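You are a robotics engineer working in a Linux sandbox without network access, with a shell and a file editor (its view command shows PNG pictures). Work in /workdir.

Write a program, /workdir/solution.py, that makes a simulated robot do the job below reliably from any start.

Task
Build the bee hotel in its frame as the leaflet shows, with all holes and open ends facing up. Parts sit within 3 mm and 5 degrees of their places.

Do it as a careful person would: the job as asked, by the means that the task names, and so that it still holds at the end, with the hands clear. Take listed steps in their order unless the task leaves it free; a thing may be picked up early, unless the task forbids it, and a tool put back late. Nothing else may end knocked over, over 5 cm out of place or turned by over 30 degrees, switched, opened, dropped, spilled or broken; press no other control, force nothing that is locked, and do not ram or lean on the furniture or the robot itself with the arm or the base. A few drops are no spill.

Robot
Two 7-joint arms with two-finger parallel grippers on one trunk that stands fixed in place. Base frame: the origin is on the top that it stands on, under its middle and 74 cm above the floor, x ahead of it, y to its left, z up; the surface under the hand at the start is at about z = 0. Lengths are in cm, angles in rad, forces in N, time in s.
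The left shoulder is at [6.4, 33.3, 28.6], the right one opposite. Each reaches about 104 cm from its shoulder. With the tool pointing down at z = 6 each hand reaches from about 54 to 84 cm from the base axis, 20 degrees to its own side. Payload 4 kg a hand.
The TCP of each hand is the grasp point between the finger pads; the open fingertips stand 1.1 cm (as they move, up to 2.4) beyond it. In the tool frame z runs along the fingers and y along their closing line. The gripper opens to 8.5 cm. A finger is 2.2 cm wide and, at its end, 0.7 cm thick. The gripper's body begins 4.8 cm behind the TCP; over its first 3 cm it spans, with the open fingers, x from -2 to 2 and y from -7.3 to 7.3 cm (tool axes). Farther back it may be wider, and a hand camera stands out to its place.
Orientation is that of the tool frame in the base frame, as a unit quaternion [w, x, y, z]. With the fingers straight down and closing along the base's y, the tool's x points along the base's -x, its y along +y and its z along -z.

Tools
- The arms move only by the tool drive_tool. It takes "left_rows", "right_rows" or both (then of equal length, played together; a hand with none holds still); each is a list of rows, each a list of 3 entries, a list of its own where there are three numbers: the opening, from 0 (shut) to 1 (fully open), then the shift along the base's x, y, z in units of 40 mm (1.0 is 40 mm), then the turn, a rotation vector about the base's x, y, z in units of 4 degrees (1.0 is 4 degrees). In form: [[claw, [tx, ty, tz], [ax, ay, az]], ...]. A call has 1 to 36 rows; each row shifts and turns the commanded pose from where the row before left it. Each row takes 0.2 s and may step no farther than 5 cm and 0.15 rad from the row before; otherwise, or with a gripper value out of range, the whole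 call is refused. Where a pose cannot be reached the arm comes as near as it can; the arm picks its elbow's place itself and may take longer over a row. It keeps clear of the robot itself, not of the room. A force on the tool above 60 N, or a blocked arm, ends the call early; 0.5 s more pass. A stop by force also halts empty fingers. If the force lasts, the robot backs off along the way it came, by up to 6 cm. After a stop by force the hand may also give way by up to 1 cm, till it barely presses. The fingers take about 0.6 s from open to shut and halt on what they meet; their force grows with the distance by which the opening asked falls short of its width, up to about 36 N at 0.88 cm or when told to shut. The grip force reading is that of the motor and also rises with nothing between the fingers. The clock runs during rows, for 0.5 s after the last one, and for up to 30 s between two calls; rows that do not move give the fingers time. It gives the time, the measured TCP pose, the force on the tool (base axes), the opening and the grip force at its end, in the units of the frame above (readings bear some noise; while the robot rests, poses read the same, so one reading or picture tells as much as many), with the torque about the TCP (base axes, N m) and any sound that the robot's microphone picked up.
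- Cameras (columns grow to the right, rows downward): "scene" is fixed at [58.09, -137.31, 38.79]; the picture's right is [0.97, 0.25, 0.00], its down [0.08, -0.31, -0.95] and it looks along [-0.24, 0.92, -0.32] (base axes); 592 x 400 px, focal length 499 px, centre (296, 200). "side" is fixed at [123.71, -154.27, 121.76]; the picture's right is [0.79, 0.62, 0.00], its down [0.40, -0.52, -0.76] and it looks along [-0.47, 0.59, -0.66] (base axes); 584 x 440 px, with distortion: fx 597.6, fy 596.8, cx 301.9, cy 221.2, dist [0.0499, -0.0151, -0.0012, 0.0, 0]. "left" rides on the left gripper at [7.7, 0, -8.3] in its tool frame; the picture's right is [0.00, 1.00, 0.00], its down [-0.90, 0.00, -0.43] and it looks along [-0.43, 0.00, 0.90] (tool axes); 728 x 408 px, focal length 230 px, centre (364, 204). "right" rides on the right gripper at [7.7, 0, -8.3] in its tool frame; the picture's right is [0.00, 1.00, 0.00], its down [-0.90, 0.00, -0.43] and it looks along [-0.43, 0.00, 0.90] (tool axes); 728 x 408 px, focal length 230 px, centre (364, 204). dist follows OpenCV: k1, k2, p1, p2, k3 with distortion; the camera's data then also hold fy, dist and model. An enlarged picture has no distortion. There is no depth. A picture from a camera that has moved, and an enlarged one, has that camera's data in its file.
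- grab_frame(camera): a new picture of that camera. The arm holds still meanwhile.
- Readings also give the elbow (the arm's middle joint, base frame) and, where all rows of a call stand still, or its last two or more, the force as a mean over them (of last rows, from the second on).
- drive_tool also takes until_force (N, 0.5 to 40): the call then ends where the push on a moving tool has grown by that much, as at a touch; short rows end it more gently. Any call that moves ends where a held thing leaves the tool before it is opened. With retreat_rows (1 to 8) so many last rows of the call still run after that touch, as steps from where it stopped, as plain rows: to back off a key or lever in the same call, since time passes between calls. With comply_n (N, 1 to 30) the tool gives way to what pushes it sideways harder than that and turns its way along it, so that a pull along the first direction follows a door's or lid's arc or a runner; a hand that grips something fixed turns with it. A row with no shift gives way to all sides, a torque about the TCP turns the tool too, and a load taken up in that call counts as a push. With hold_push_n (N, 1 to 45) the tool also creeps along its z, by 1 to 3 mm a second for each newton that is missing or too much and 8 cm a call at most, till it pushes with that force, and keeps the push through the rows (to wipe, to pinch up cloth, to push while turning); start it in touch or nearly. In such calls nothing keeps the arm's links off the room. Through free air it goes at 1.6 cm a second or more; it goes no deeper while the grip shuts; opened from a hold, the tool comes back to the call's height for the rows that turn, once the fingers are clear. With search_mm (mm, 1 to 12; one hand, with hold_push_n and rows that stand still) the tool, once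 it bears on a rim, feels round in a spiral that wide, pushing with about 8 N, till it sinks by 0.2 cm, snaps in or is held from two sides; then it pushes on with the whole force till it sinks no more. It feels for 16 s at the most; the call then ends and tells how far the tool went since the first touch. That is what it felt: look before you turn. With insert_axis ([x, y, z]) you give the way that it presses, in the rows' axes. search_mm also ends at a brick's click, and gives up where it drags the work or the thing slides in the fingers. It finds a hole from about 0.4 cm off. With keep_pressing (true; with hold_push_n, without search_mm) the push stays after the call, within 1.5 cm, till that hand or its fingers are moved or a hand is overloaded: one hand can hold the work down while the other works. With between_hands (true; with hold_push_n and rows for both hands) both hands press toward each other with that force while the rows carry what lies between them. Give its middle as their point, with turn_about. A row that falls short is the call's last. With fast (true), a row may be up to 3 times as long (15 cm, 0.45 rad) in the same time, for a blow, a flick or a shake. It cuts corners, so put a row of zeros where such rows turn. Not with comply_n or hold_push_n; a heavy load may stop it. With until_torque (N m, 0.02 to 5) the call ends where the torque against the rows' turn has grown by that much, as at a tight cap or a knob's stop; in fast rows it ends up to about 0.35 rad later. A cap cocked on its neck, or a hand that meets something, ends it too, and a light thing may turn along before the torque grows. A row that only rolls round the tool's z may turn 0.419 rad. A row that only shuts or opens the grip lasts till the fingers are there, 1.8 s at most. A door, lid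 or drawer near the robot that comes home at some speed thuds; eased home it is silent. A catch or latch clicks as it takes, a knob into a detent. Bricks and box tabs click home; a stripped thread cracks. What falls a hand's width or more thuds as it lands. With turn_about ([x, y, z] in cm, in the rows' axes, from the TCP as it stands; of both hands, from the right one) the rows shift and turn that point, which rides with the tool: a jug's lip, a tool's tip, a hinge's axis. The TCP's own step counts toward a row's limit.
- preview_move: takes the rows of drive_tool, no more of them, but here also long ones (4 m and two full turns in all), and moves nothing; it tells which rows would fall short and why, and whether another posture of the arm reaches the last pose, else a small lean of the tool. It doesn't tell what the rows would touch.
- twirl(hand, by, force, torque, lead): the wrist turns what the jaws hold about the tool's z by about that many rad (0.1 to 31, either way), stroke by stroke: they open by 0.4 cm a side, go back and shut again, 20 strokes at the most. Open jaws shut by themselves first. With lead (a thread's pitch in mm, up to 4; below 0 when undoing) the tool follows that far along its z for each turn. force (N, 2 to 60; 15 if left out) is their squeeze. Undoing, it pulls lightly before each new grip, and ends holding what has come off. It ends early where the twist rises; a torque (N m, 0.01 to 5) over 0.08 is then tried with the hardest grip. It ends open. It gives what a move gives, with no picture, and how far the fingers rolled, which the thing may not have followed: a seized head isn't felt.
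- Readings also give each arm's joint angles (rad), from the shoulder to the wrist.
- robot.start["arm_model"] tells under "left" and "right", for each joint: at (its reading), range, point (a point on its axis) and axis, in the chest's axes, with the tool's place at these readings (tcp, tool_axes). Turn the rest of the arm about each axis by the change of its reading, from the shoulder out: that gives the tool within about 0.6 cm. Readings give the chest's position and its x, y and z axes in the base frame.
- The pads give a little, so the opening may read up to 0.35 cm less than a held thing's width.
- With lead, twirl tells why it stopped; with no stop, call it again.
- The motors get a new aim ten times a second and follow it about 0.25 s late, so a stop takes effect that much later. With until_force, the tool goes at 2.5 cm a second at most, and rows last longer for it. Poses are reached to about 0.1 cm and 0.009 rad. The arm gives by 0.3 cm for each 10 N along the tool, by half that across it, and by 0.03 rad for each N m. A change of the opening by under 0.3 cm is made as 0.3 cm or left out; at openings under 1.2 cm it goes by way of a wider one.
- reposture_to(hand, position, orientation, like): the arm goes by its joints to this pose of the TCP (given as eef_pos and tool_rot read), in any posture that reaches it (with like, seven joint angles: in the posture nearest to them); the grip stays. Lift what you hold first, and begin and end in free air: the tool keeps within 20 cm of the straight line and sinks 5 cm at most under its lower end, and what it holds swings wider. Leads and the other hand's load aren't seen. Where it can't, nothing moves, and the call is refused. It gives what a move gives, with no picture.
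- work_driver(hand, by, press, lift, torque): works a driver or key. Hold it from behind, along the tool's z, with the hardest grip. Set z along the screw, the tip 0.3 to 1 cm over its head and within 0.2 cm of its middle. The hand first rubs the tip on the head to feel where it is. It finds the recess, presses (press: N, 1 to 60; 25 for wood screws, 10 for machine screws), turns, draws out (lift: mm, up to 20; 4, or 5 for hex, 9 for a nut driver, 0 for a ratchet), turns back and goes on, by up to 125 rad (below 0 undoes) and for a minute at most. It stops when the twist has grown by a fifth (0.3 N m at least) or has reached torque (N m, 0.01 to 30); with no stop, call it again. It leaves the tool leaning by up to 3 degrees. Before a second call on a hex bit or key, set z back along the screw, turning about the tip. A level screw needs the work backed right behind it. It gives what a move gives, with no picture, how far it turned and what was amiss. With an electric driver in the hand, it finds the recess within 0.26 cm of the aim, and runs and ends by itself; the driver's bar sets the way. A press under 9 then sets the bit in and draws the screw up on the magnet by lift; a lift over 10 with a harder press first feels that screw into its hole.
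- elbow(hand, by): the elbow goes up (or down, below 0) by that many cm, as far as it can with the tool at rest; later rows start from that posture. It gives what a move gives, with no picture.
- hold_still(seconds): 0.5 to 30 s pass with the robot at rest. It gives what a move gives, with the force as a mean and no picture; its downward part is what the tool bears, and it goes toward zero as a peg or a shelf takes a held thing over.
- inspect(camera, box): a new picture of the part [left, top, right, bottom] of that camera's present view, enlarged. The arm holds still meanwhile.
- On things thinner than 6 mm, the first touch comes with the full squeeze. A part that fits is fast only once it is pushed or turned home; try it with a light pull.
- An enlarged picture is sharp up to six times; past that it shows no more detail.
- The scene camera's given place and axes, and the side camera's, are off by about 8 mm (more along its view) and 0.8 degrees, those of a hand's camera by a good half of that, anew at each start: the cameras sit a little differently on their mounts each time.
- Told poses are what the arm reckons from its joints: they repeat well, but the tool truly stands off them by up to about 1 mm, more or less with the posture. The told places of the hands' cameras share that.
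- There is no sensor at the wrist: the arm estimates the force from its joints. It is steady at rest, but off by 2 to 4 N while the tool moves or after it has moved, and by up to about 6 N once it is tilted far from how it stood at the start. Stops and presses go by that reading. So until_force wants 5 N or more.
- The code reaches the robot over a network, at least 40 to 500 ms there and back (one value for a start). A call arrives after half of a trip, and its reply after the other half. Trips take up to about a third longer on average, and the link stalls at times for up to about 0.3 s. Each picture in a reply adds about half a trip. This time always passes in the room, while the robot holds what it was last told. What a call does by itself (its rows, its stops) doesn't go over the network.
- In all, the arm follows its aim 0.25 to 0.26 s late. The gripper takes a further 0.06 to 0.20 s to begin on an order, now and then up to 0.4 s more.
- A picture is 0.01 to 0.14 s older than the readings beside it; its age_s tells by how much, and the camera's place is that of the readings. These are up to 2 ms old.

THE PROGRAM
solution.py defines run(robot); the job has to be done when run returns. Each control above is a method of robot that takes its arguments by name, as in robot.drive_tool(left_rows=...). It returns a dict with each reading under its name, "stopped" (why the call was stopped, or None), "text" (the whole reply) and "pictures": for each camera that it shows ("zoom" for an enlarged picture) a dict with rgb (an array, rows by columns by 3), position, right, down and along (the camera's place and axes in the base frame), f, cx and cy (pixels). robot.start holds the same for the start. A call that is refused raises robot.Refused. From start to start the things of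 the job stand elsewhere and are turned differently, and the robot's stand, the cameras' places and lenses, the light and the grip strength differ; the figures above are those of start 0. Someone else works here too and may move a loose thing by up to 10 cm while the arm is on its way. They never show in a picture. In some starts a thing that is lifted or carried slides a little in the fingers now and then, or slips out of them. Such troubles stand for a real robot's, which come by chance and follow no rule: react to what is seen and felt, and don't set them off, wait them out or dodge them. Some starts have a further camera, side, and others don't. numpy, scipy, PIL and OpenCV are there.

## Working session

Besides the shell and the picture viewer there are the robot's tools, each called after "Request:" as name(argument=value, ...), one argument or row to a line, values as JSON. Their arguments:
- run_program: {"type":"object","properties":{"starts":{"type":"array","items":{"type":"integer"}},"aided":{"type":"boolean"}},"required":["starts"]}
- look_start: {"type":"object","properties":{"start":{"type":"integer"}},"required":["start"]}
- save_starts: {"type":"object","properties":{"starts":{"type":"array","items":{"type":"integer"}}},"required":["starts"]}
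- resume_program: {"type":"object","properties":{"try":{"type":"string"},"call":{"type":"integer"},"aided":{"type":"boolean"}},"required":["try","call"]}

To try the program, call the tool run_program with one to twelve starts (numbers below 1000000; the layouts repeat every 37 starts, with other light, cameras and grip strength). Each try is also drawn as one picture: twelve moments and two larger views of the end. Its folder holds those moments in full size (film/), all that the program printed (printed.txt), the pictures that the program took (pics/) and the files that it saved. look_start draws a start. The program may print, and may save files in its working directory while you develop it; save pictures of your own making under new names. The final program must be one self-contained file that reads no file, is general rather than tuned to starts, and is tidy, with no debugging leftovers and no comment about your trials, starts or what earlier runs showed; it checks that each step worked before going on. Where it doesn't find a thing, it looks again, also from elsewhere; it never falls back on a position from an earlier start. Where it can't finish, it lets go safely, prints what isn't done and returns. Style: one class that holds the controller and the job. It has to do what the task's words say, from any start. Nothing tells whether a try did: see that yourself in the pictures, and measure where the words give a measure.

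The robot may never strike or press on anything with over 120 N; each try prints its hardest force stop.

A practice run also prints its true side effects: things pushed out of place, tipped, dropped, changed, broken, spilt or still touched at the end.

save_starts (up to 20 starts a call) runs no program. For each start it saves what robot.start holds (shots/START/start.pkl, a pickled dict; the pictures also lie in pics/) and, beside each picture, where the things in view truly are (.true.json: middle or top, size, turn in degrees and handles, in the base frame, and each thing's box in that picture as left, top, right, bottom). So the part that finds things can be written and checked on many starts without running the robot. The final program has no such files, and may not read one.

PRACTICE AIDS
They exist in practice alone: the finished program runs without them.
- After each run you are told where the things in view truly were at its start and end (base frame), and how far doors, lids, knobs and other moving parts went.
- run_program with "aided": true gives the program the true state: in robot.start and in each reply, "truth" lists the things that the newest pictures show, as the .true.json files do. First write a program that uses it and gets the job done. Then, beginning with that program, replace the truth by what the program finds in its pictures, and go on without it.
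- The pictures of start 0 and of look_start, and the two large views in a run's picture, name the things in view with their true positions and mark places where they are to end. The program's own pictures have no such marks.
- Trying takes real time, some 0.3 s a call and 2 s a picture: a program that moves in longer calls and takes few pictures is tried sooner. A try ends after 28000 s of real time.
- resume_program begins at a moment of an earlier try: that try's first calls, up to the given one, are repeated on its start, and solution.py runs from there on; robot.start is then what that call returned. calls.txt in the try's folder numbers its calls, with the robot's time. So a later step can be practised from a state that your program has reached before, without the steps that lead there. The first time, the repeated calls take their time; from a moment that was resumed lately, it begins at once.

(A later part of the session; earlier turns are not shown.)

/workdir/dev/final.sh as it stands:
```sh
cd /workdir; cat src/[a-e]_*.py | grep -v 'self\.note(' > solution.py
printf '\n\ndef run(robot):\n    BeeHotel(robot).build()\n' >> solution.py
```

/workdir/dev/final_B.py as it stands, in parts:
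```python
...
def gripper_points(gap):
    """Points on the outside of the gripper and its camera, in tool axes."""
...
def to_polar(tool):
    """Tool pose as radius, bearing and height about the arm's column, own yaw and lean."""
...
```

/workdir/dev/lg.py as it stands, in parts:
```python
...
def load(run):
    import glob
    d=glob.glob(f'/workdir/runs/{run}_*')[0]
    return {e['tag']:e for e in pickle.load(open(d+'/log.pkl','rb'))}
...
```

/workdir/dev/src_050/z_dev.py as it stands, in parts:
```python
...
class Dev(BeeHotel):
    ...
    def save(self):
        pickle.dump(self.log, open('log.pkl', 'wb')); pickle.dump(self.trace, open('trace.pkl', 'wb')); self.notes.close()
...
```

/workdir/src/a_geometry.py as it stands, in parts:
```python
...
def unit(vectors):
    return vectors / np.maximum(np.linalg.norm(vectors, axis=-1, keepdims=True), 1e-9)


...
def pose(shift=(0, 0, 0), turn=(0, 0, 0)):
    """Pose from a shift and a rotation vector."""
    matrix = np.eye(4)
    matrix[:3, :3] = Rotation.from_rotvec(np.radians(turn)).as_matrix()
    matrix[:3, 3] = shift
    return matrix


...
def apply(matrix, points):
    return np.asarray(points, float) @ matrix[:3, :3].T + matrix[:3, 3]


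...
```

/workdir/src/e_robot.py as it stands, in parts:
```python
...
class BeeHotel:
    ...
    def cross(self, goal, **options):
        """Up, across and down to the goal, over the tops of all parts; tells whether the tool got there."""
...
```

```bash
cd /workdir && python - <<'E'
from PIL import Image, ImageDraw
ns=(227,232,236,425,428,431,656,659,662,665,682,685)
m=Image.new('RGB',(3*600,4*336))
for i,n in enumerate(ns):
    im=Image.open(f'runs/050_start62/pics/{n:03d}_right.png').resize((600,336)); ImageDraw.Draw(im).text((5,5),str(n),fill='yellow')
    m.paste(im,(i%3*600,i//3*336))
m.save('dev/m2.png')
L=[l.split() for l in open('runs/050_start62/calls.txt')]
t=0; s=''
for l in L:
    s+='%s%s:%.1f '%(l[3][0],l[0],float(l[1])-t); t=float(l[1])
print(s)
E
```

```text
d1:2.0 d2:3.6 d3:1.6 d4:0.8 d5:2.2 g6:0.2 d7:2.1 g8:0.1 d9:2.1 g10:0.1 d11:2.1 g12:0.1 d13:2.1 g14:0.1 d15:2.1 g16:0.2 d17:2.1 g18:0.1 d19:2.1 g20:0.1 d21:5.7 g22:0.2 d23:3.9 g24:0.1 d25:3.7 g26:0.1 d27:3.9 g28:0.1 i29:5.9 d30:7.9 g31:0.1 d32:2.5 d33:2.4 g34:0.1 d35:1.5 d36:8.0 g37:0.4 i38:0.1 d39:10.5 g40:0.1 i41:0.3 d42:2.2 g43:0.2 i44:0.2 d45:1.6 d46:2.4 g47:0.2 i48:0.2 d49:3.3 d50:1.9 d51:1.4 d52:2.5 g53:0.1 d54:3.6 g55:0.1 d56:2.5 d57:2.0 g58:0.1 d59:1.5 d60:1.4 g61:0.3 i62:0.2 d63:5.2 g64:0.1 i65:0.2 d66:3.5 g67:0.1 i68:0.2 d69:9.8 g70:0.1 i71:0.2 d72:2.2 g73:0.1 i74:0.2 d75:1.8 d76:1.0 d77:1.0 d78:1.1 d79:2.2 g80:0.1 i81:0.3 d82:3.4 d83:2.0 d84:1.4 d85:2.2 g86:0.1 d87:3.2 g88:0.2 d89:2.4 d90:2.4 g91:0.1 d92:1.5 d93:12.7 g94:0.1 i95:0.2 d96:2.7 g97:0.1 i98:0.2 d99:4.7 g100:0.2 i101:0.2 d102:1.9 g103:0.1 i104:0.2 d105:2.7 g106:0.2 i107:0.2 d108:3.1 d109:1.7 d110:1.3 d111:2.4 g112:0.1 d113:4.1 g114:0.1 d115:2.5 d116:2.4 g117:0.1 d118:1.5 d119:12.6 d120:3.9 g121:0.1 i122:0.2 d123:2.7 g124:0.1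 i125:0.2 d126:7.0 g127:0.1 i128:0.2 d129:2.0 g130:0.1 i131:0.3 d132:1.3 d133:1.1 d134:1.0 d135:2.4 g136:0.1 i137:0.2 d138:3.2 d139:1.9 d140:1.2 d141:2.4 g142:0.2 d143:3.7 g144:0.2 i145:0.3 d146:3.2 g147:0.2 d148:4.9 g149:0.1 d150:2.5 g151:0.1 d152:6.3 g153:0.1 d154:2.5 g155:0.2 d156:20.2 g157:0.1 d158:2.5 g159:0.1 d160:6.3 g161:0.1 d162:2.5 g163:0.2 d164:19.0 g165:0.1 i166:0.2 d167:2.5 g168:0.1 d169:1.9 d170:2.0 g171:0.1 d172:2.1 d173:12.7 d174:11.2 g175:0.1 i176:0.2 d177:9.4 g178:0.1 i179:0.2 d180:2.4 g181:0.2 i182:0.2 d183:1.7 d184:1.1 d185:1.0 d186:2.4 g187:0.1 i188:0.2 d189:3.0 d190:1.2 d191:1.9 g192:0.1 d193:7.0 g194:0.1 i195:0.2 d196:7.4 r197:2.6 d198:7.0 g199:0.2 d200:1.9 d201:2.1 g202:0.1 d203:1.8 d204:6.6 g205:0.1 i206:0.2 d207:16.4 d208:11.3 d209:8.8 g210:0.1 i211:0.2 d212:4.7 g213:0.1 i214:0.2 d215:2.4 g216:0.1 i217:0.2 d218:1.6 d219:1.1 d220:2.2 g221:0.1 i222:0.2 d223:3.1 d224:1.2 d225:1.8 g226:0.1 d227:3.4 g228:0.1 d229:2.0 d230:2.0 g231:0.1 d232:2.0 d233:10.0 g234:0.1 i235:0.2 d236:7.4 g237:0.1 i238:0.3 d239:2.7 g240:0.1 i241:0.2 d242:1.5 d243:1.0 d244:2.4 g245:0.2 i246:0.2 d247:2.8 d248:1.3 d249:1.9 g250:0.1 d251:3.7 g252:0.2 d253:3.7 d254:1.9 g255:0.3 d256:1.6 d257:6.9 g258:0.1 i259:0.2 d260:7.6 g261:0.1 i262:0.2 d263:10.0 g264:0.1 i265:0.2 d266:2.6 g267:0.1 i268:0.2 d269:3.3 g270:0.1 i271:0.2 d272:1.5 d273:1.8 d274:1.2 d275:1.8 g276:0.1 d277:11.3 g278:0.1 d279:1.5 d280:2.1 g281:0.1 d282:1.6 d283:9.5 g284:0.2 i285:0.1 d286:5.3 g287:0.1 i288:0.2 d289:3.3 g290:0.1 i291:0.2 d292:3.0 g293:0.2 i294:0.2 d295:1.4 d296:2.2 g297:0.1 i298:0.2 d299:1.1 d300:2.7 d301:1.8 d302:1.2 d303:1.6 g304:0.1 d305:9.9 g306:0.1 d307:1.5 d308:2.1 g309:0.1 d310:1.3 d311:13.7 d312:3.5 g313:0.1 i314:0.2 d315:4.7 g316:0.2 i317:0.2 d318:2.2 g319:0.1 i320:0.2 d321:1.4 d322:1.0 d323:1.1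 d324:1.0 d325:1.0 d326:1.0 d327:1.1 d328:1.0 d329:1.2 d330:1.0 d331:2.4 g332:0.2 i333:0.2 d334:1.1 d335:2.6 d336:1.8 d337:1.2 d338:1.6 g339:0.2 d340:5.4 g341:0.2 d342:1.4 d343:2.2 g344:0.1 d345:1.5 d346:6.0 g347:0.1 i348:0.2 d349:5.6 g350:0.1 i351:0.2 d352:3.8 g353:0.1 i354:0.2 d355:2.3 g356:0.1 i357:0.2 d358:1.4 d359:1.0 d360:1.1 d361:1.0 d362:1.0 d363:1.1 d364:1.0 d365:1.0 d366:1.0 d367:1.1 d368:2.2 g369:0.1 i370:0.2 d371:1.2 d372:2.6 d373:2.0 d374:1.2 d375:1.6 g376:0.1 d377:5.6 d378:5.2 r379:1.1 d380:5.5 g381:0.2 d382:1.4 d383:2.3 g384:0.1 d385:1.6 d386:4.5 g387:0.1 i388:0.2 d389:17.5 d390:9.1 g391:0.2 i392:0.2 d393:3.2 g394:0.1 i395:0.3 d396:2.2 g397:0.1 i398:0.2 d399:2.8 g400:0.1 i401:0.3 d402:1.1 d403:2.6 d404:2.2 d405:1.4 d406:1.7 g407:0.1 d408:18.5 g409:0.1 d410:1.6 d411:2.1 g412:0.2 d413:1.3 d414:2.4 g415:0.1 i416:0.2 d417:14.9 d418:10.9 g419:0.1 i420:0.2 d421:2.9 g422:0.1 i423:0.2 d424:3.8 g425:0.1 i426:0.2 d427:3.3 g428:0.2 i429:0.2 d430:1.3 d431:1.1 d432:1.0 d433:2.4 g434:0.2 i435:0.2 d436:1.1 d437:2.6 d438:2.0 d439:1.3 d440:1.6 g441:0.1 d442:14.4 g443:0.1 d444:1.6 d445:2.2 g446:0.1 d447:1.6 d448:2.4 g449:0.1 i450:0.2 d451:13.3 d452:3.0 g453:0.1 i454:0.2 d455:4.0 g456:0.2 i457:0.1 d458:4.9 g459:0.1 i460:0.3 d461:3.2 g462:0.2 i463:0.2 d464:1.3 d465:1.0 d466:2.4 g467:0.1 i468:0.3 d469:1.1 d470:2.6 d471:2.1 d472:1.2 d473:1.6 g474:0.1 d475:10.4 g476:0.1 d477:1.5 d478:2.2 g479:0.1 d480:1.5 d481:2.4 g482:0.1 i483:0.2 d484:13.4 d485:7.3 g486:0.1 i487:0.2 d488:10.7 g489:0.1 i490:0.2 d491:1.4 g492:0.2 i493:0.2 d494:3.3 g495:0.1 i496:0.3 d497:1.3 d498:1.0 d499:1.1 d500:1.0 d501:1.0 d502:1.1 d503:2.4 g504:0.2 i505:0.3 d506:1.1 d507:2.6 d508:2.1 d509:1.2 d510:1.8 g511:0.2 d512:7.4 g513:0.1 d514:1.5 d515:2.2 g516:0.1 d517:1.3 d518:2.3 g519:0.1 i520:0.3 d521:13.3 d522:3.4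 g523:0.2 i524:0.2 d525:4.1 g526:0.1 i527:0.2 d528:1.4 g529:0.1 i530:0.2 d531:3.3 g532:0.2 i533:0.2 d534:1.3 d535:1.1 d536:2.4 g537:0.1 i538:0.2 d539:1.2 d540:2.6 d541:2.1 d542:1.2 d543:1.6 g544:0.2 d545:6.8 g546:0.1 d547:1.8 d548:1.8 g549:0.1 d550:1.8 d551:8.8 g552:0.1 i553:0.2 d554:2.3 g555:0.1 i556:0.2 d557:2.8 g558:0.2 i559:0.2 d560:7.6 g561:0.1 i562:0.2 d563:3.9 g564:0.1 i565:0.2 d566:1.4 d567:2.2 g568:0.1 i569:0.2 d570:1.2 d571:1.9 d572:1.2 d573:1.8 g574:0.2 d575:3.7 g576:0.2 d577:1.3 d578:2.4 g579:0.1 d580:1.5 d581:8.1 g582:0.1 i583:0.2 d584:5.9 g585:0.1 i586:0.3 d587:2.8 g588:0.1 i589:0.2 d590:1.6 d591:1.0 d592:1.1 d593:1.0 d594:1.1 d595:2.2 g596:0.1 i597:0.2 d598:2.1 d599:1.7 d600:1.3 d601:1.8 g602:0.1 d603:3.2 g604:0.2 d605:1.3 d606:2.4 g607:0.1 d608:1.5 d609:1.5 g610:0.1 d611:1.4 d612:2.4 g613:0.1 d614:1.5 d615:15.6 g616:0.1 i617:0.2 d618:10.8 g619:0.1 i620:0.2 d621:4.8 g622:0.2 i623:0.2 d624:1.5 d625:1.0 d626:1.0 d627:2.1 d628:1.3 g629:0.1 i630:0.3 d631:1.8 g632:0.1 i633:0.2 d634:3.5 g635:0.1 i636:0.2 d637:1.4 d638:1.1 d639:7.9 d640:1.4 g641:0.1 i642:0.2 d643:1.9 d644:1.8 d645:1.5 d646:1.8 g647:0.1 d648:4.6 g649:0.1 d650:3.8 g651:0.1 d652:3.7 g653:0.1 d654:3.9 g655:0.1 d656:2.4 
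```

View /workdir/dev/m2.png

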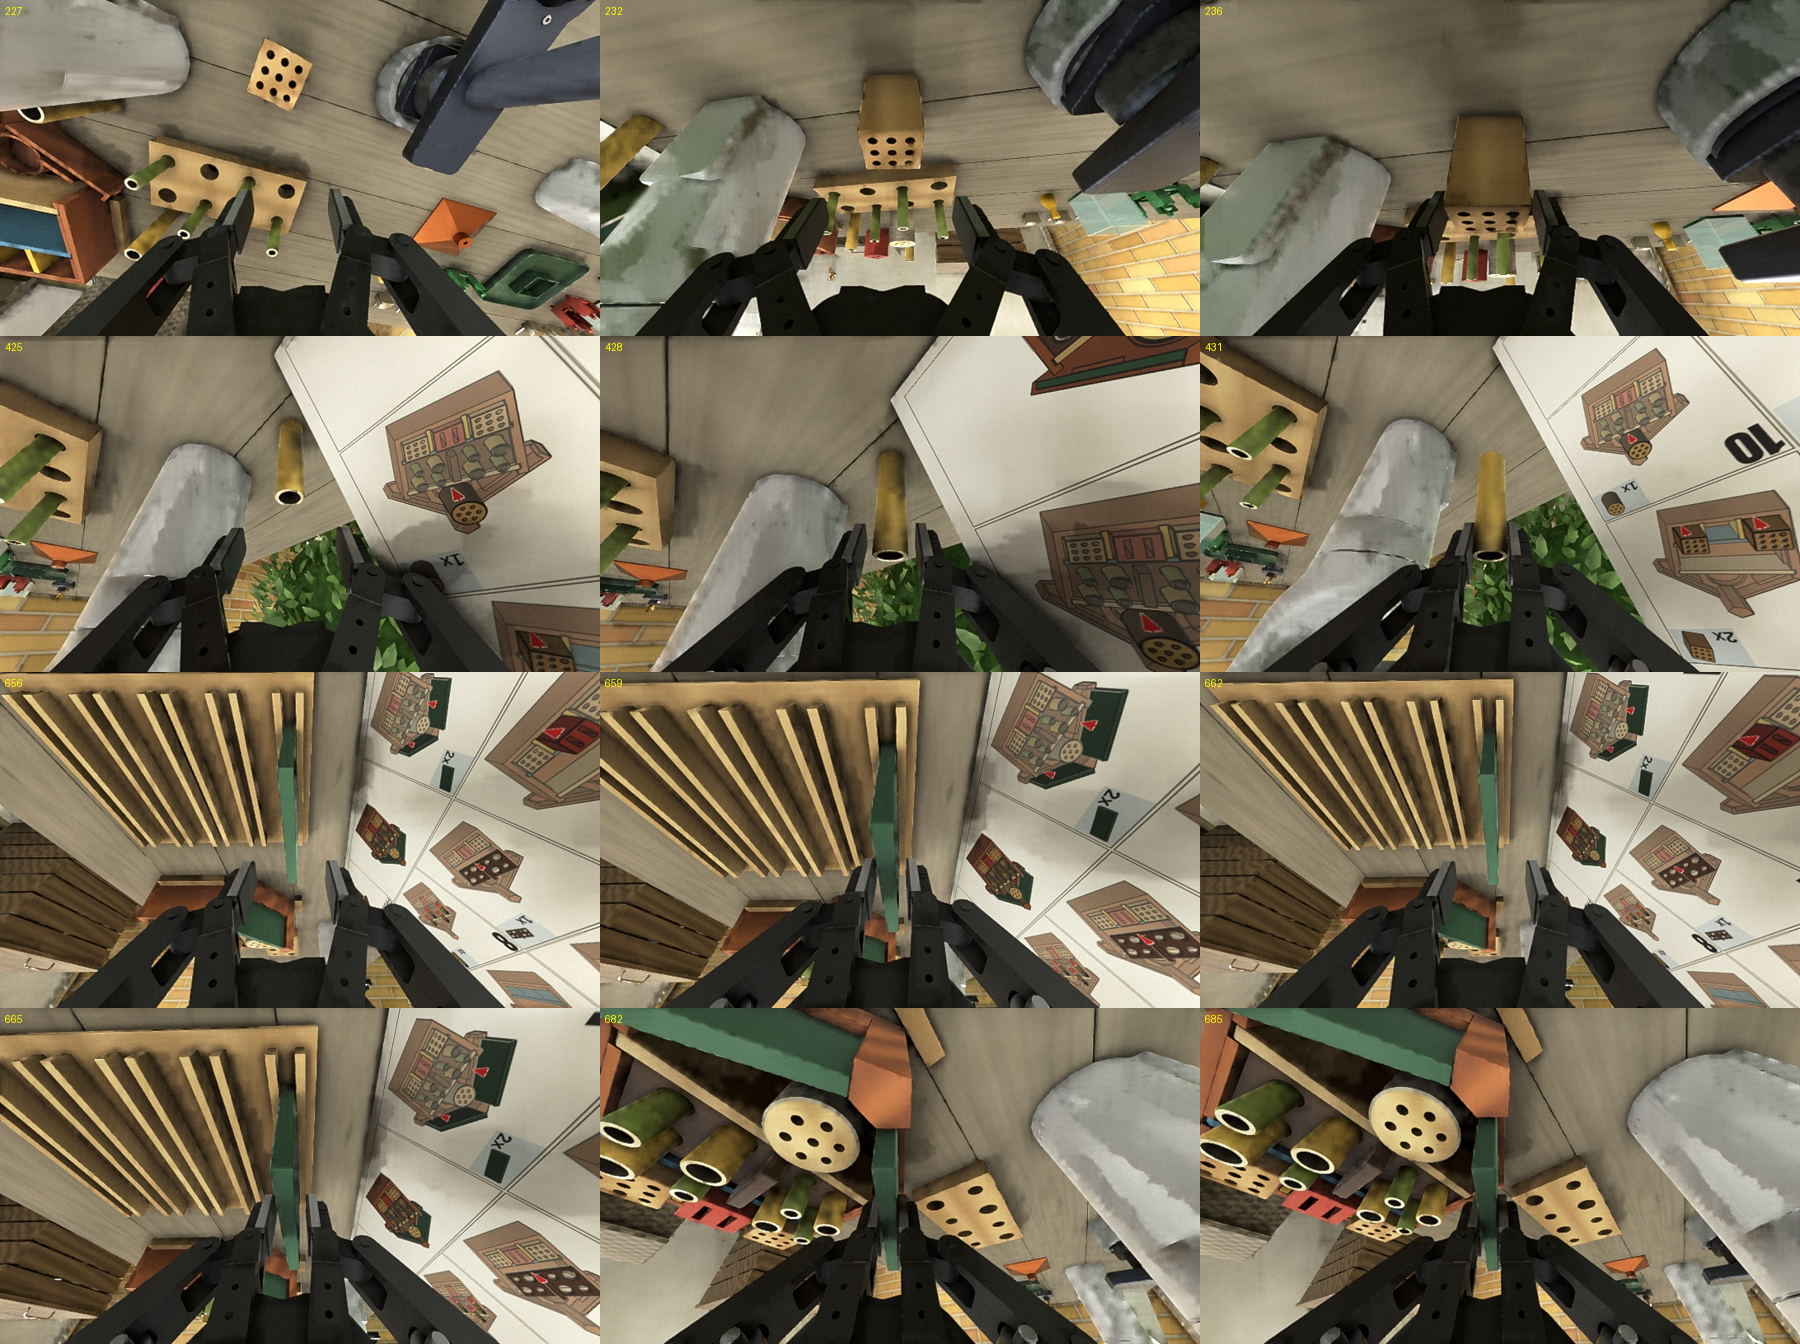

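```bash
cd /workdir && cat > solution.py <<'E'
def run(robot):
    print(robot.start["text"][:900])
E
```

```text
(no output)
```

Request:
resume_program(
  try="runs/050_start62",
  call=603,
)

```text
start 62: the program ran to its end; ended at 1178 s after 0 calls; force stops 1, the hardest at 60 N; side effects: none; picture: runs/052_start62/film.png
truly, at the start (base frame, cm): grooved shelf board middle [31.5, -79.0, 3.6], turned 90.0 degrees; plain shelf board middle [26.5, -79.0, 3.6], turned 90.0 degrees; divider board middle [36.5, -83.7, 3.6], turned 90.0 degrees; drilled block middle [43.7, -1.4, 3.7], turned 175.0 degrees; roof board middle [21.5, -79.0, 5.0], turned 90.0 degrees; divider board middle [36.5, -74.3, 3.6], turned 90.0 degrees; drilled block middle [3.9, -16.7, 3.7], turned 172.0 degrees; roof board middle [16.5, -79.0, 5.0], turned 90.0 degrees; lacewing block middle [47.8, -29.5, 3.7], turned 130.0 degrees; cane plate middle [45.7, -81.5, 1.7], turned -98.0 degrees; thick bamboo cane middle [13.3, -38.0, 4.5], turned 165.0 degrees; thin bamboo cane middle [19.0, -29.5, 4.5], turned 90.0 degrees; thin bamboo cane middle [25.0, -23.7, 4.5], turned 90.0 degrees; thick bamboo cane middle [46.3, -19.9, 4.5], turned 15.0 degrees; thick bamboo cane middle [30.8, -30.1, 4.5], turned 64.0 degrees; thin bamboo cane middle [19.0, -17.9, 4.5], turned 90.0 degrees
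truly, at the end (base frame, cm): grooved shelf board middle [36.3, -49.1, 4.2], turned 90.0 degrees; plain shelf board middle [27.7, -49.0, 4.2], turned 90.0 degrees; divider board middle [39.2, -46.1, 4.2], turned -180.0 degrees; drilled block middle [39.2, -54.9, 4.9], turned 90.0 degrees; roof board middle [22.9, -55.4, 5.6], turned 125.0 degrees; divider board middle [39.3, -52.0, 4.2], turned -180.0 degrees; drilled block middle [39.2, -43.2, 4.9], turned -91.0 degrees; roof board middle [16.5, -79.0, 5.0], turned 90.0 degrees; lacewing block middle [39.2, -49.0, 4.9], turned 90.0 degrees; cane plate middle [32.0, -49.0, 7.3], turned -90.0 degrees; thick bamboo cane middle [30.2, -42.7, 5.7], turned 150.0 degrees; thin bamboo cane middle [33.9, -42.7, 5.7], turned -15.0 degrees; thin bamboo cane middle [33.9, -51.8, 5.7], turned -30.0 degrees; thick bamboo cane middle [33.8, -46.2, 5.7], turned -89.0 degrees; thick bamboo cane middle [30.1, -51.8, 5.7], turned -11.0 degrees; thin bamboo cane middle [30.2, -55.3, 5.7], turned -45.0 degrees
t: 1177.5
left_eef_pos: [42.13, 33.06, 40.01]
left_tool_rot: [0.001, 0.0, 1.0, 0.0]
left_force: [1.5, -2.2, -1.2]
left_mean force: [1.59, -2.22, -1.41]
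left_ft_torque: [0.17, 0.18, 0.06]
left_finger_gap: 8.51
left_grip_force: 0.1
left_joint angles: [-0.503, 0.147, -0.593, 1.428, 0.082, 1.59, 3.06]
left_elbow: [10.8, 36.4, 70.29]
right_eef_pos: [16.41, -79.47, 13.88]
right_tool_rot: [-0.129, 0.696, -0.694, -0.129]
right_force: [-2.9, 0.9, -2.2]
right_mean force: [-2.61, 0.37, -1.47]
right_ft_torque: [-0.2, -0.37, -0.17]
right_finger_gap: 5.0
right_grip_force: 0.2
right_joint angles: [-0.923, 0.998, 1.04, 1.264, -0.714, 1.669, 0.356]
right_elbow: [26.81, -62.0, 50.91]
right joints allow a turn about the tool's z of: [3.665, -4.014]
chest position: [0.0, -0.02, 28.56]
chest axes: [[1.0, -0.0001, 0.0], [0.0001, 1.0, 0.0], [0.0, 0.0, 1.0]]
stops so far: 1, the hardest at 60 N
```

```bash
cd /workdir && cat > solution.py <<'E'
def run(robot):
    print("\n".join(l for l in robot.start["text"].splitlines() if not l.startswith(("left", "chest"))))
E
```

```text
(no output)
```

Request:
resume_program(
  try="runs/050_start62",
  call=377,
)

```text
start 62: the program ran to its end; ended at 739 s after 0 calls; force stops 1, the hardest at 60 N; side effects: none; picture: runs/053_start62/film.png
truly, at the start (base frame, cm): grooved shelf board middle [31.5, -79.0, 3.6], turned 90.0 degrees; plain shelf board middle [26.5, -79.0, 3.6], turned 90.0 degrees; divider board middle [36.5, -83.7, 3.6], turned 90.0 degrees; drilled block middle [43.7, -1.4, 3.7], turned 175.0 degrees; roof board middle [21.5, -79.0, 5.0], turned 90.0 degrees; divider board middle [36.5, -74.3, 3.6], turned 90.0 degrees; drilled block middle [3.9, -16.7, 3.7], turned 172.0 degrees; roof board middle [16.5, -79.0, 5.0], turned 90.0 degrees; lacewing block middle [47.8, -29.5, 3.7], turned 130.0 degrees; cane plate middle [45.7, -81.5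, 1.7], turned -98.0 degrees; thick bamboo cane middle [13.3, -38.0, 4.5], turned 165.0 degrees; thin bamboo cane middle [19.0, -29.5, 4.5], turned 90.0 degrees; thin bamboo cane middle [25.0, -23.7, 4.5], turned 90.0 degrees; thick bamboo cane middle [46.3, -19.9, 4.5], turned 15.0 degrees; thick bamboo cane middle [30.8, -30.1, 4.5], turned 64.0 degrees; thin bamboo cane middle [19.0, -17.9, 4.5], turned 90.0 degrees
truly, at the end (base frame, cm): grooved shelf board middle [36.3, -49.1, 4.2], turned 90.0 degrees; plain shelf board middle [27.7, -49.0, 4.2], turned 90.0 degrees; divider board middle [39.2, -46.1, 4.2], turned -180.0 degrees; drilled block middle [39.2, -54.9, 4.9], turned 90.0 degrees; roof board middle [21.5, -79.0, 5.0], turned 90.0 degrees; divider board middle [39.3, -52.0, 4.2], turned -180.0 degrees; drilled block middle [39.2, -43.2, 4.9], turned -91.0 degrees; roof board middle [16.5, -79.0, 5.0], turned 90.0 degrees; lacewing block middle [39.2, -49.0, 4.9], turned 90.0 degrees; cane plate middle [32.0, -49.0, 7.3], turned -90.0 degrees; thick bamboo cane middle [30.2, -42.7, 5.7], turned 150.0 degrees; thin bamboo cane middle [19.0, -29.5, 4.5], turned 90.0 degrees; thin bamboo cane middle [25.0, -23.7, 4.5], turned 90.0 degrees; thick bamboo cane middle [33.8, -46.2, 5.7], turned -90.0 degrees; thick bamboo cane middle [30.2, -51.8, 5.7], turned -11.0 degrees; thin bamboo cane middle [19.0, -17.9, 4.5], turned 90.0 degrees
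t: 739.4
right_eef_pos: [6.15, -45.82, 13.64]
right_tool_rot: [-0.066, 0.933, -0.252, -0.249]
right_force: [-1.7, 0.2, -3.7]
right_ft_torque: [0.03, -0.04, -0.03]
right_finger_gap: 6.44
right_grip_force: 0.0
right_joint angles: [-0.41, 0.319, 0.728, 2.454, 0.115, 0.876, 0.539]
right_elbow: [18.2, -39.09, 68.4]
right joints allow a turn about the tool's z of: [3.491, -2.793]
stops so far: 1, the hardest at 60 N
stopped in row 20 (right hand): the force on the tool passed its limit at 60 N (the readings are from after the stop); the commanded pose is now the measured one
```

```bash
cd /workdir && sh dev/final.sh; ls runs/053_start62/film runs/053_start62/pics; sed -n 316,472p solution.py
```

```text
runs/053_start62/film:
00_0s.png
01_26s.png
02_57s.png
03_90s.png
04_116s.png
05_156s.png
06_218s.png
07_294s.png
08_390s.png
09_496s.png
10_617s.png
11_739s.png


def fingertip(gap):
    """How far the fingertips stand beyond the TCP."""
    return np.sqrt(5.715 ** 2 - (3.68 - (FULL_GAP - gap) / 2) ** 2) - 3.272


def gripper_solids(gap):
    """The fingers, their links and the palm, in tool axes."""
    tip, pad = fingertip(gap), gap / 2
    solids = [solid(rectangle(-2.0, 2.0, -7.3, 7.3), -12, -4.8)]
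    for side in (-1, 1):
        solids.append(solid(rectangle(-1.25, 1.25, side * (pad - 0.08), side * (pad + 1.4)), tip - 4, tip + 0.1))
        solids.append(solid(rectangle(-2.2, 2.2, side * (pad - 0.08), side * (pad + 4.5)), tip - 6.5, tip - 3.0))
    return solids


@lru_cache(maxsize=256)
def gripper_points(gap):
    """Points on the outside of the gripper and its camera, in tool axes."""
    tip, pad = fingertip(gap), gap / 2
    sections = np.array([  # half thickness, inner and outer half width, place along the tool
        (1.1, pad, pad + 0.65, tip), (1.1, pad, pad + 1.3, tip - 0.5), (1.1, pad, pad + 1.3, tip - 2.0),
        (2.0, pad, pad + 1.3, tip - 3.8), (2.0, pad, pad + 3.2, tip - 4.4), (2.0, 0, max(6.2, pad + 3.1), tip - 7.0),
        (3.8, 0, 3.8, -8.0), (4.5, 0, 4.5, -14.0), (4.5, 0, 4.5, -20.0)])
    points = [(x, y, z) for x in (6.2, 7.8, 9.5) for y in (-1.3, 0, 1.3) for z in (-7.3, -9.0, -11.0)]
    for first, second in zip(sections, sections[1:]):
        for x, inner, outer, z in np.linspace(first, second, 1 + int(abs(first[3] - second[3]) / 1.3), endpoint=False):
            outline = [(share * x, outer) for share in (-0.5, 0, 0.5)]
            outline += product((-x, x), np.linspace(inner, outer, 2 + int((outer - inner) / 1.4)))
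            points += [(a, side * b, z) for a, b in outline for side in (-1, 1)]
    return np.array(points)


def clearance(tool, gap, things):
    """Least distance of the gripper from the bench and the things."""
    points = apply(tool, gripper_points(gap))
    least = points[:, 2].min()
    for other in things:
        if np.linalg.norm(other.pose[:2, 3] - tool[:2, 3]) < 32:
            local = apply(inverse(other.pose), points)
            least = min(least, *((local @ s.normals.T - s.offsets).max(axis=1).min() for s in other.shape.solids))
    return least


def grip_pose(shape, lean):
    """Tool pose in a part's axes; the tool leans about the closing line, toward its camera's side if above 0."""
    corner = 1.1 * abs(np.sin(np.radians(lean)))
    tips = pose((0, 0, shape.height - shape.depth + corner), (0, -lean, 0)) @ TOOL_DOWN
    return pose((0.5 * shape.depth * np.tan(np.radians(lean)), 0, 0)) @ tips @ pose((0, 0, -fingertip(shape.width)))


def gap_for(shape, grip):
    """A part's size along the closing line of a tool pose given in its axes."""
    return (shape.length, shape.width, shape.height)[np.abs(grip[:3, 1]).argmax()]


def edgewise(grip):
    """Whether the fingers close on a part's top and foot."""
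    return abs(grip[2, 1]) > 0.7


def way_out(tool, height):
    """The steepest shift that keeps between the fingers whatever is there, and rises by that height."""
    steepest = UP - tool[2, 1] * tool[:3, 1]
    return steepest * height / steepest[2]


def downward(x, y, z, yaw):
    """Tool pose with the fingers straight down and the camera looking along the yaw."""
    return level(x, y, z, yaw) @ TOOL_DOWN


def to_polar(tool):
    """Tool pose as radius, bearing and height about the arm's column, own yaw and lean."""
    offset = tool[:3, 3] - SHOULDER
    bearing = heading(offset)
    turned = level(yaw=-bearing) @ tool @ TOOL_DOWN
    lean = unit(np.cross(UP, turned[:3, 2])) * tilt(turned)
    yaw = heading((pose(turn=-lean) @ turned)[:3, 0]) % 360
    return np.array([np.hypot(*offset[:2]), bearing, tool[2, 3], yaw, *lean[:2]])


def from_polar(polar):
    radius, bearing, height, yaw, *lean = polar
    return level(*SHOULDER[:2], 0, bearing) @ pose((radius, 0, height), (*lean, 0)) @ downward(0, 0, 0, yaw)


def wrist_of(tool):
    return tool[:3, 3] - WRIST_BEHIND_TCP * tool[:3, 2]


def wrist_bend(tool, shifts=0.0):
    """The angle between the forearm, with the elbow up, and the fingers of the shifted tool."""
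    wrist = wrist_of(tool) + shifts - SHOULDER
    reach = np.linalg.norm(wrist, axis=-1)
    cosine = (reach ** 2 + FOREARM ** 2 - UPPER_ARM ** 2) / (2 * reach * FOREARM)
    slope = np.arcsin(wrist[..., 2] / reach) - np.arccos(np.clip(cosine, -1, 1))
    along = np.cos(slope) * dot(unit(wrist * (1, 1, 0)), tool[:3, 2]) + np.sin(slope) * tool[2, 2]
    return np.degrees(np.arccos(np.clip(along, -1, 1)))


def strain(tool, shifts=0.0):
    """By how much the shifted tool pose is beyond the arm's ease: in reach, in roll, in bend, in a backward lean,
    near the robot's mast, and with a low wrist out at the side, where things beside the work area may stand."""
    tcp, wrist = (point + shifts - SHOULDER for point in (tool[:3, 3], wrist_of(tool)))
    bearing, wrist_bearing = (np.degrees(np.arctan2(point[..., 1], point[..., 0])) for point in (tcp, wrist))
    tcp_off, wrist_off = (np.linalg.norm((point + SHOULDER - MAST)[..., :2], axis=-1) for point in (tcp, wrist))
    own_yaw = (to_polar(tool)[[1, 3]].sum() - bearing) % 360
    reach, backward = np.linalg.norm(wrist, axis=-1), -dot(unit(wrist * (1, 1, 0)), tool[:3, 2])
    excesses = [WRIST_REACH[0] - reach, reach - WRIST_REACH[1], np.abs(own_yaw - 180) - 155,
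                wrist_bend(tool, shifts) + 5 - WRIST_BEND, 50 * (backward - 0.74),
                10 - tcp_off, 10 - wrist_off, np.minimum(np.abs(wrist_bearing) - 60, 2 - wrist[..., 2])]
    return np.maximum(excesses, 0).sum(axis=0)


def wrist_in_reach(tool):
    reach = np.linalg.norm(wrist_of(tool) - SHOULDER)
    return WRIST_REACH[0] <= reach <= WRIST_REACH[1] and wrist_bend(tool) <= WRIST_BEND


def leaned_into_reach(tool):
    """The pose, leaning inward or outward just enough for the arm to reach it."""
    bearing, far = heading(tool[:3, 3] - SHOULDER), np.linalg.norm(wrist_of(tool) - SHOULDER) > 45
    axis = direction(bearing + (-90 if far else 90))
    for angle in np.arange(0, 45, 0.5):
        leaned = nudged(tool, turn=angle * axis)
        if wrist_in_reach(leaned):
            return leaned
    return tool


def away_from_column(tool):
    """Poses that lead from one near or beside the arm's column round to its front, where the hand can turn."""
    radius, bearing, height, yaw, *lean = to_polar(tool)
    front = np.clip(bearing, -55, 65)
    way = [[radius, front, height, yaw, *lean], [22.0, front, height, yaw, 0, 0]]
    return [leaned_into_reach(from_polar(polar)) for polar in way if radius < 22 or bearing > 85]


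# ---------------------------------------------------------------- vision
# A view is a picture with its camera's pose; a thing is a shape with its pose.

def thing(shape, where, cover=-1.0, pivot=np.eye(4)):
    """cover is the height up to which a rack or stand may hide it; a fit moves it in its pivot's axes."""
    return SimpleNamespace(shape=shape, pose=where, cover=cover, pivot=pivot)


def obstacle(solids, where):
    return thing(SimpleNamespace(solids=solids), where)


COLUMN = obstacle([disc(5.0, 0, 35), disc(7.5, 11, 35)], level(*SHOULDER[:2]))
MAST_ZONE = obstacle([solid(rectangle(-8, 10, -5, 5), 0, 35)], pose(MAST))


def without(things, item):ls: cannot access 'runs/053_start62/pics': No such file or directory
```

View /workdir/runs/053_start62/film.png

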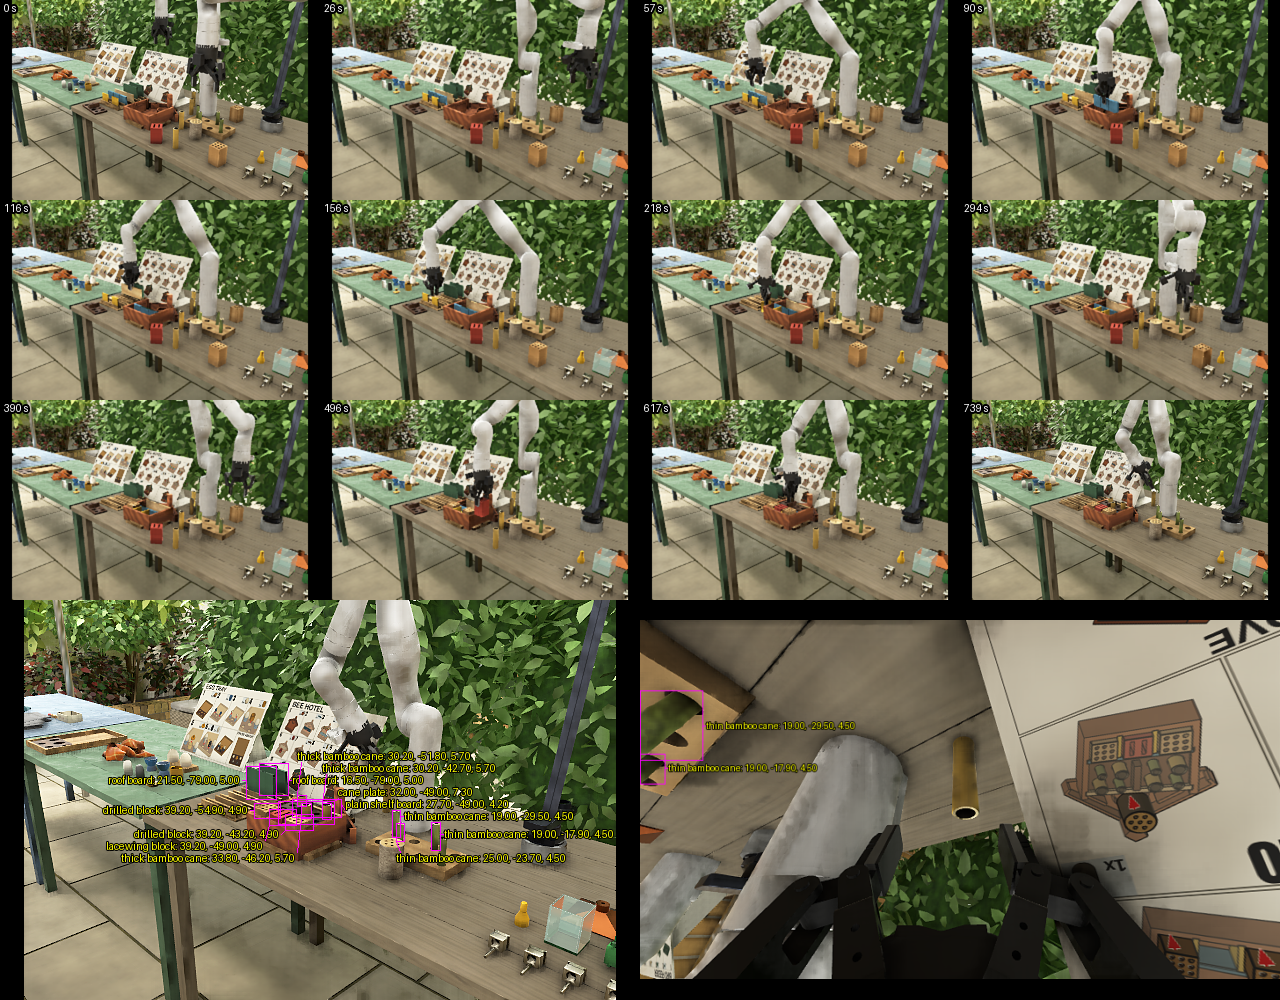

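```bash
cd /workdir && python - <<'E'
from PIL import Image, ImageDraw
ns=(0,7,425,428,431,669)
m=Image.new('RGB',(2*728,3*408))
for i,n in enumerate(ns):
    im=Image.open(f'runs/050_start62/pics/{n:03d}_right.png'); ImageDraw.Draw(im).text((5,5),str(n),fill='yellow')
    m.paste(im,(i%2*728,i//2*408))
m.save('dev/m2.png')
E
grep -n "frame" runs/051_start62/notes.txt | head -3; grep -n -B1 -A12 "step 12" runs/051_start62/notes.txt | cut -c1-200 | head -40
```

```text
10:    frame [ 43.03 -49.     0.01] -0.03 (0.88,827) #17
13:    frame [ 43.03 -49.01   0.04] -0.05 (0.90,829) #19
18:    frame [ 43.03 -49.01   0.03] 0.06 (0.88,798) #21
302-  check [-0.   -0.01 -0.03 -0.41 -0.01  0.  ] (0.96,55) #166
303:== step 12 t 722.30 #166
304-pick thin cane 6.55 [ 24.98 -12.06   0.  ] [ 28.26  47.81   8.76 177.19   0.     0.  ] #166
305-  seen thin cane [-0.04 -0.05  0.  ] (0.95,59) #167
306-  seen thin cane [-0.02 -0.02  0.  ] (0.96,59) #168
307-    gap 1.67 #168
308-  way [(1, 3.8), (57, 8.5), (3, 11.4), (7, 11.4)] #168
309-    across (0.93,536) #170
310-    in hand [ 0.02 -0.07  0.04  0.06  0.02  0.  ] (0.95,70) (0.47,56)  #170
311-    across (0.92,450) #172
312-    in hand [ 0.04  0.05  0.01 -0.35  0.1  -0.  ] (0.90,59) (0.87,47)  #172
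313-    across (0.95,513) #174
314-    in hand [ 0.12  0.06 -0.04 -0.55  0.25 -0.  ] (0.95,59) (0.94,47)  #174
315-    frame [ 43.06 -49.02  -0.01] -0.01 (0.89,786) #175
```

View /workdir/dev/m2.png

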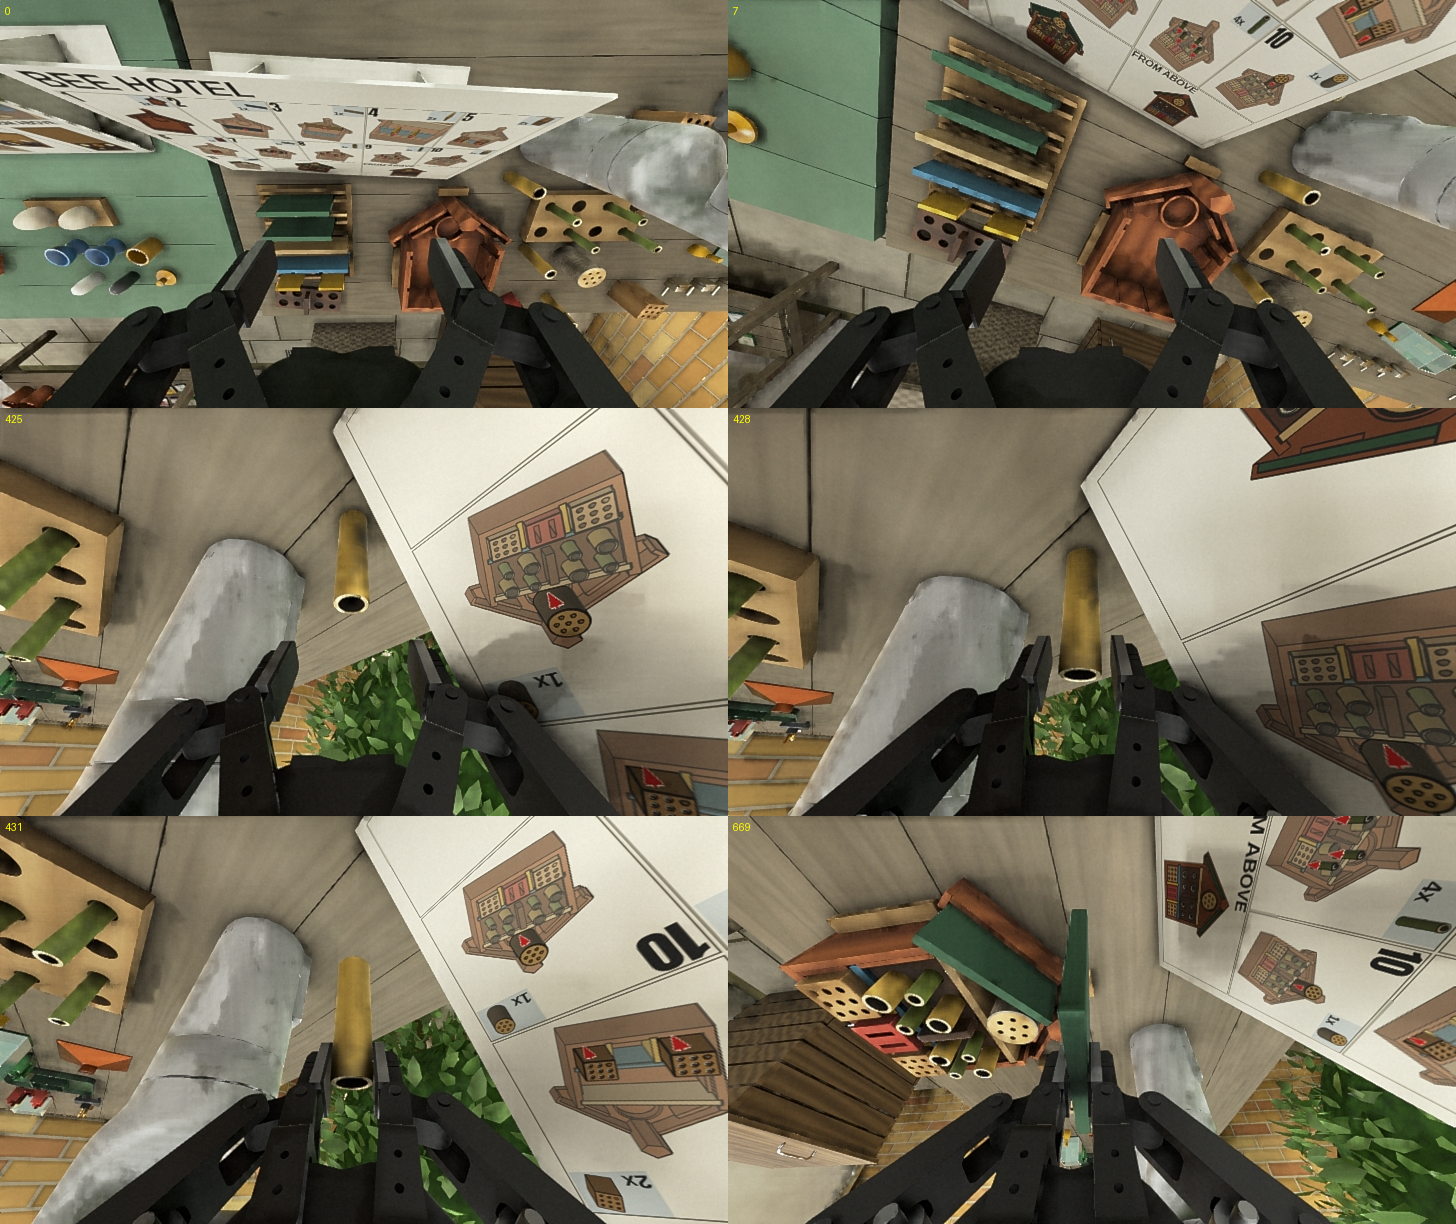

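```bash
cd /workdir && cat > dev/g8.py <<'E'
from g1 import *
def ray(n,u,v):
    p=json.load(open(f'runs/050_start62/pics/{n:03d}_right.json'))
    R=np.c_[p['right'],p['down'],p['along']]
    return np.array(p['position']),unit(R@np.array([(u-p['cx'])/p['f'],(v-p['cy'])/p['f'],1]))
def tri(L):
    A=sum(np.eye(3)-np.outer(d,d) for o,d in L); b=sum((np.eye(3)-np.outer(d,d))@o for o,d in L)
    x=np.linalg.solve(A,b); return x,[round(float(np.linalg.norm(np.cross(x-o,d))),2) for o,d in L]
c,e=tri([ray(7,479,147),ray(425,333,24),ray(428,353,76),ray(431,356,13),ray(669,431,152)]); print(c,e)
N=[]
for n,u,v in ((425,445,252),(431,540,399),(669,728,309),(7,728,70),(0,617,98)):
    o,d=ray(n,u,v); N.append(unit(np.cross(d,c-o)))
dirn=np.linalg.svd(np.array(N))[2][-1]; dirn*=np.sign(dirn[2]); print(dirn, np.array(N)@dirn)
top,e=tri([ray(0,617,98),(c,dirn)]); print(top,e)
for u,v in ((205,168),(0,64),(470,178)):
    o,d=ray(0,u,v); n=unit(np.cross(dirn,(0,1,0))); print(o+d*((c-o)@n)/(d@n))
w,x,y,z=[-0.066, 0.933, -0.252, -0.249]
T=pose([6.15,-45.82,13.64],np.degrees(Rotation.from_quat([x,y,z,w]).as_rotvec()))
print(to_polar(T))
P=apply(T,gripper_points(6.44)); n*=np.sign(n[2])
dist=np.maximum((P-c)@n,P[:,1]-c[1]); i=dist.argmin(); print(dist[i],P[i],gripper_points(6.44)[i])
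E
python dev/g8.py; grep -n -B1 -A12 "step 11" runs/051_start62/notes.txt | cut -c1-200 | head -20; sed -n 1505,1575p solution.py
```

```text
[  9.32390626 -50.59977702   4.06174097] [4.8, 1.35, 1.29, 2.19, 1.2]
[-0.44547622 -0.00715548  0.89526518] [ 0.03319516  0.02055225 -0.15405771  0.10034275  0.0046495 ]
[ -1.40634368 -50.75033803  25.74178374] [0.06, 0.06]
[ 10.78471313 -97.50956944   1.12598491]
[ -3.0416797  -86.62546843  28.91262622]
[ 17.30782216 -41.25359778 -11.98338446]
[ 12.82087751 -89.32964315  13.64       239.10019038 -25.68494859
  15.20851827]
-0.34141455614549515 [  2.54792046 -51.14294985  16.91292811] [-2.          6.42       -2.60853034]
277-  check [ 0.02  0.03 -0.03 -0.03 -0.27 -0.  ] (0.96,55) #153
278:== step 11 t 659.90 #153
279-pick thick cane 13.73 [  2.5  -45.14  -0.  ] [  12.86 -104.32    8.96  239.32  -25.8    15.31] #153
280-  seen thick cane [ 0.13  0.06 -0.  ] (0.79,95) #154
281-  seen thick cane [-0.07  0.08  0.  ] (0.84,95) #155
282-    gap 2.39 #155
283-  way [(1, 9.3), (49, 8.5), (6, 8.5)] #155
284-    across (0.93,554) #157
285-    in hand [-0.01 -0.05  0.   -0.08 -0.49  0.06] (0.94,85) (0.85,26)  #157
286-    across (0.93,554) #159
287-    in hand [ 0.24  0.   -0.19 -0.11  0.6   0.07] (0.88,80) (0.84,67)  #159
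288-    frame [ 43.01 -48.95   0.02] -0.01 (0.94,403) #160
289-    across (0.93,542) #161
290-    in hand [ 0.05 -0.04 -0.07 -0.03 -0.34  0.02] (0.93,87) (0.90,68)  #161
    def review(self, view):
        """Checks that the loose parts near the hand are still where they were; forgets any that aren't."""
        for part in self.loose:
            if np.linalg.norm(part.pose[:2, 3] - view.tool[:2, 3]) < 22 and best_views([view], middle_of(part), 1):
                before = part.pose
                self.confirm(view, part, least=0.4)
                part.pose = before

    # ------------------------------------------------------------ picking

    @staticmethod
    def awkwardness(tool, gap, things):
        """Cost of a tool pose: infinite where the arm can't take it or the gripper has no room."""
        room = 0.0 if strain(tool) else clearance(tool, gap, things)
        aside = max(0.0, abs(heading(wrist_of(tool) - SHOULDER)) - 60)
        return np.inf if room < 0.03 else 1 / min(room, 1.2) + ((to_polar(tool)[3] - 180) / 150) ** 4 + 0.25 * aside

    def whim(self):
        """A chance cost that grows with the attempts at a step, so that a grip that failed isn't tried for ever."""
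        return self.random.uniform(0, 0.6 * self.attempts)

    def placings(self, step, grip):
        """(cost, turn) of the best way round in which a part in that grip can be set in its place."""
        place, hotel = nudged(self.place_of(step), UP * step.shape.sink), self.hotel()
        return min((self.awkwardness(place @ level(yaw=turn) @ grip, step.shape.width + 0.4, hotel), turn)
                   for turn in range(0, 360, step.shape.symmetry or 15))

    def top_grip(self, step, part):
        """(cost, grip) of the best grip on an upright part in which it can go straight to its place."""
        shape, best = part.shape, (np.inf, None)
        others = [COLUMN, MAST_ZONE, *without(self.things(), part)]
        for lean in sorted(range(-15, 43, 3), key=abs):
            for turn in range(0, 360, shape.grip_step) if 0.25 * abs(lean) < best[0] else ():
                grip = level(yaw=turn) @ grip_pose(shape, lean)
                cost = 0.25 * abs(lean) + self.awkwardness(part.pose @ grip, shape.width + 1.2, others) + self.whim()
                if cost < best[0]:
                    best = min(best, (cost + self.placings(step, grip)[0], grip), key=itemgetter(0))
        return best

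    def prop(self, shape, grip):
        """(cost, pose) of the best way to lean a shelf held edgewise in the frame, so that its faces can be gripped."""
        on_end, ways = pose(turn=(0, np.copysign(90, grip[0, 2]), 0)) @ pose(-shape.middle), []
        for y, yaw in product((0, -3.5, 3.5), (-90, 90)):
            spot = self.frame.pose @ PROP @ level(-shape.width / 2, y, shape.length / 2, yaw) @ on_end
            cost = self.awkwardness(spot @ grip, shape.height + 1.5, [COLUMN, *self.hotel()])
            ways.append((cost if tilt(spot @ grip @ TOOL_DOWN) < 72 else np.inf, spot))
        return min(ways, key=lambda way: (way[0], tilt(way[1] @ grip @ TOOL_DOWN)))

    def any_grip(self, part):
        """(cost, grip) of the best grip on a part that lies in any way."""
        others, best = [COLUMN, MAST_ZONE, *without(self.things(), part)], (np.inf, None)
        grips = [(cost + self.whim(), grip) for cost, grip in grips_from_all_sides(part)]
        for cost, grip in sorted(grips, key=itemgetter(0)):
            if cost > best[0]:
                break
            tool, gap = part.pose @ grip, gap_for(part.shape, grip) + 1.2
            room = 0.0 if strain(tool) else min(clearance(nudged(tool, way_out(tool, d)), gap, others) for d in (0, 2))
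            if room > 0.08:
                cost += 0.15 / room + 4 * (clearance(tool, gap, self.fixtures) < 0.08)
                cost += self.prop(part.shape, grip)[0] if edgewise(grip) else 0.0
                best = min(best, (cost, grip), key=itemgetter(0))
        return best

    def choose(self, step, parts):
        """The part to take for the step, the grip, and whether the part can go to its place in that grip."""
        upright = [part for part in parts if tilt(part.pose) < FALLEN_TILT]
        fallen = [part for part in parts if tilt(part.pose) >= FALLEN_TILT]
        for group, direct in ((fallen, False), (upright, True), (upright, False)):
            choices = [(*(self.top_grip(step, part) if direct else self.any_grip(part)), part) for part in group]
            cost, grip, part = min(choices, default=(np.inf, None, None), key=lambda choice: choice[0] + 0.05
                                   * np.linalg.norm((choice[2].pose - self.place_of(step))[:2, 3]))
```

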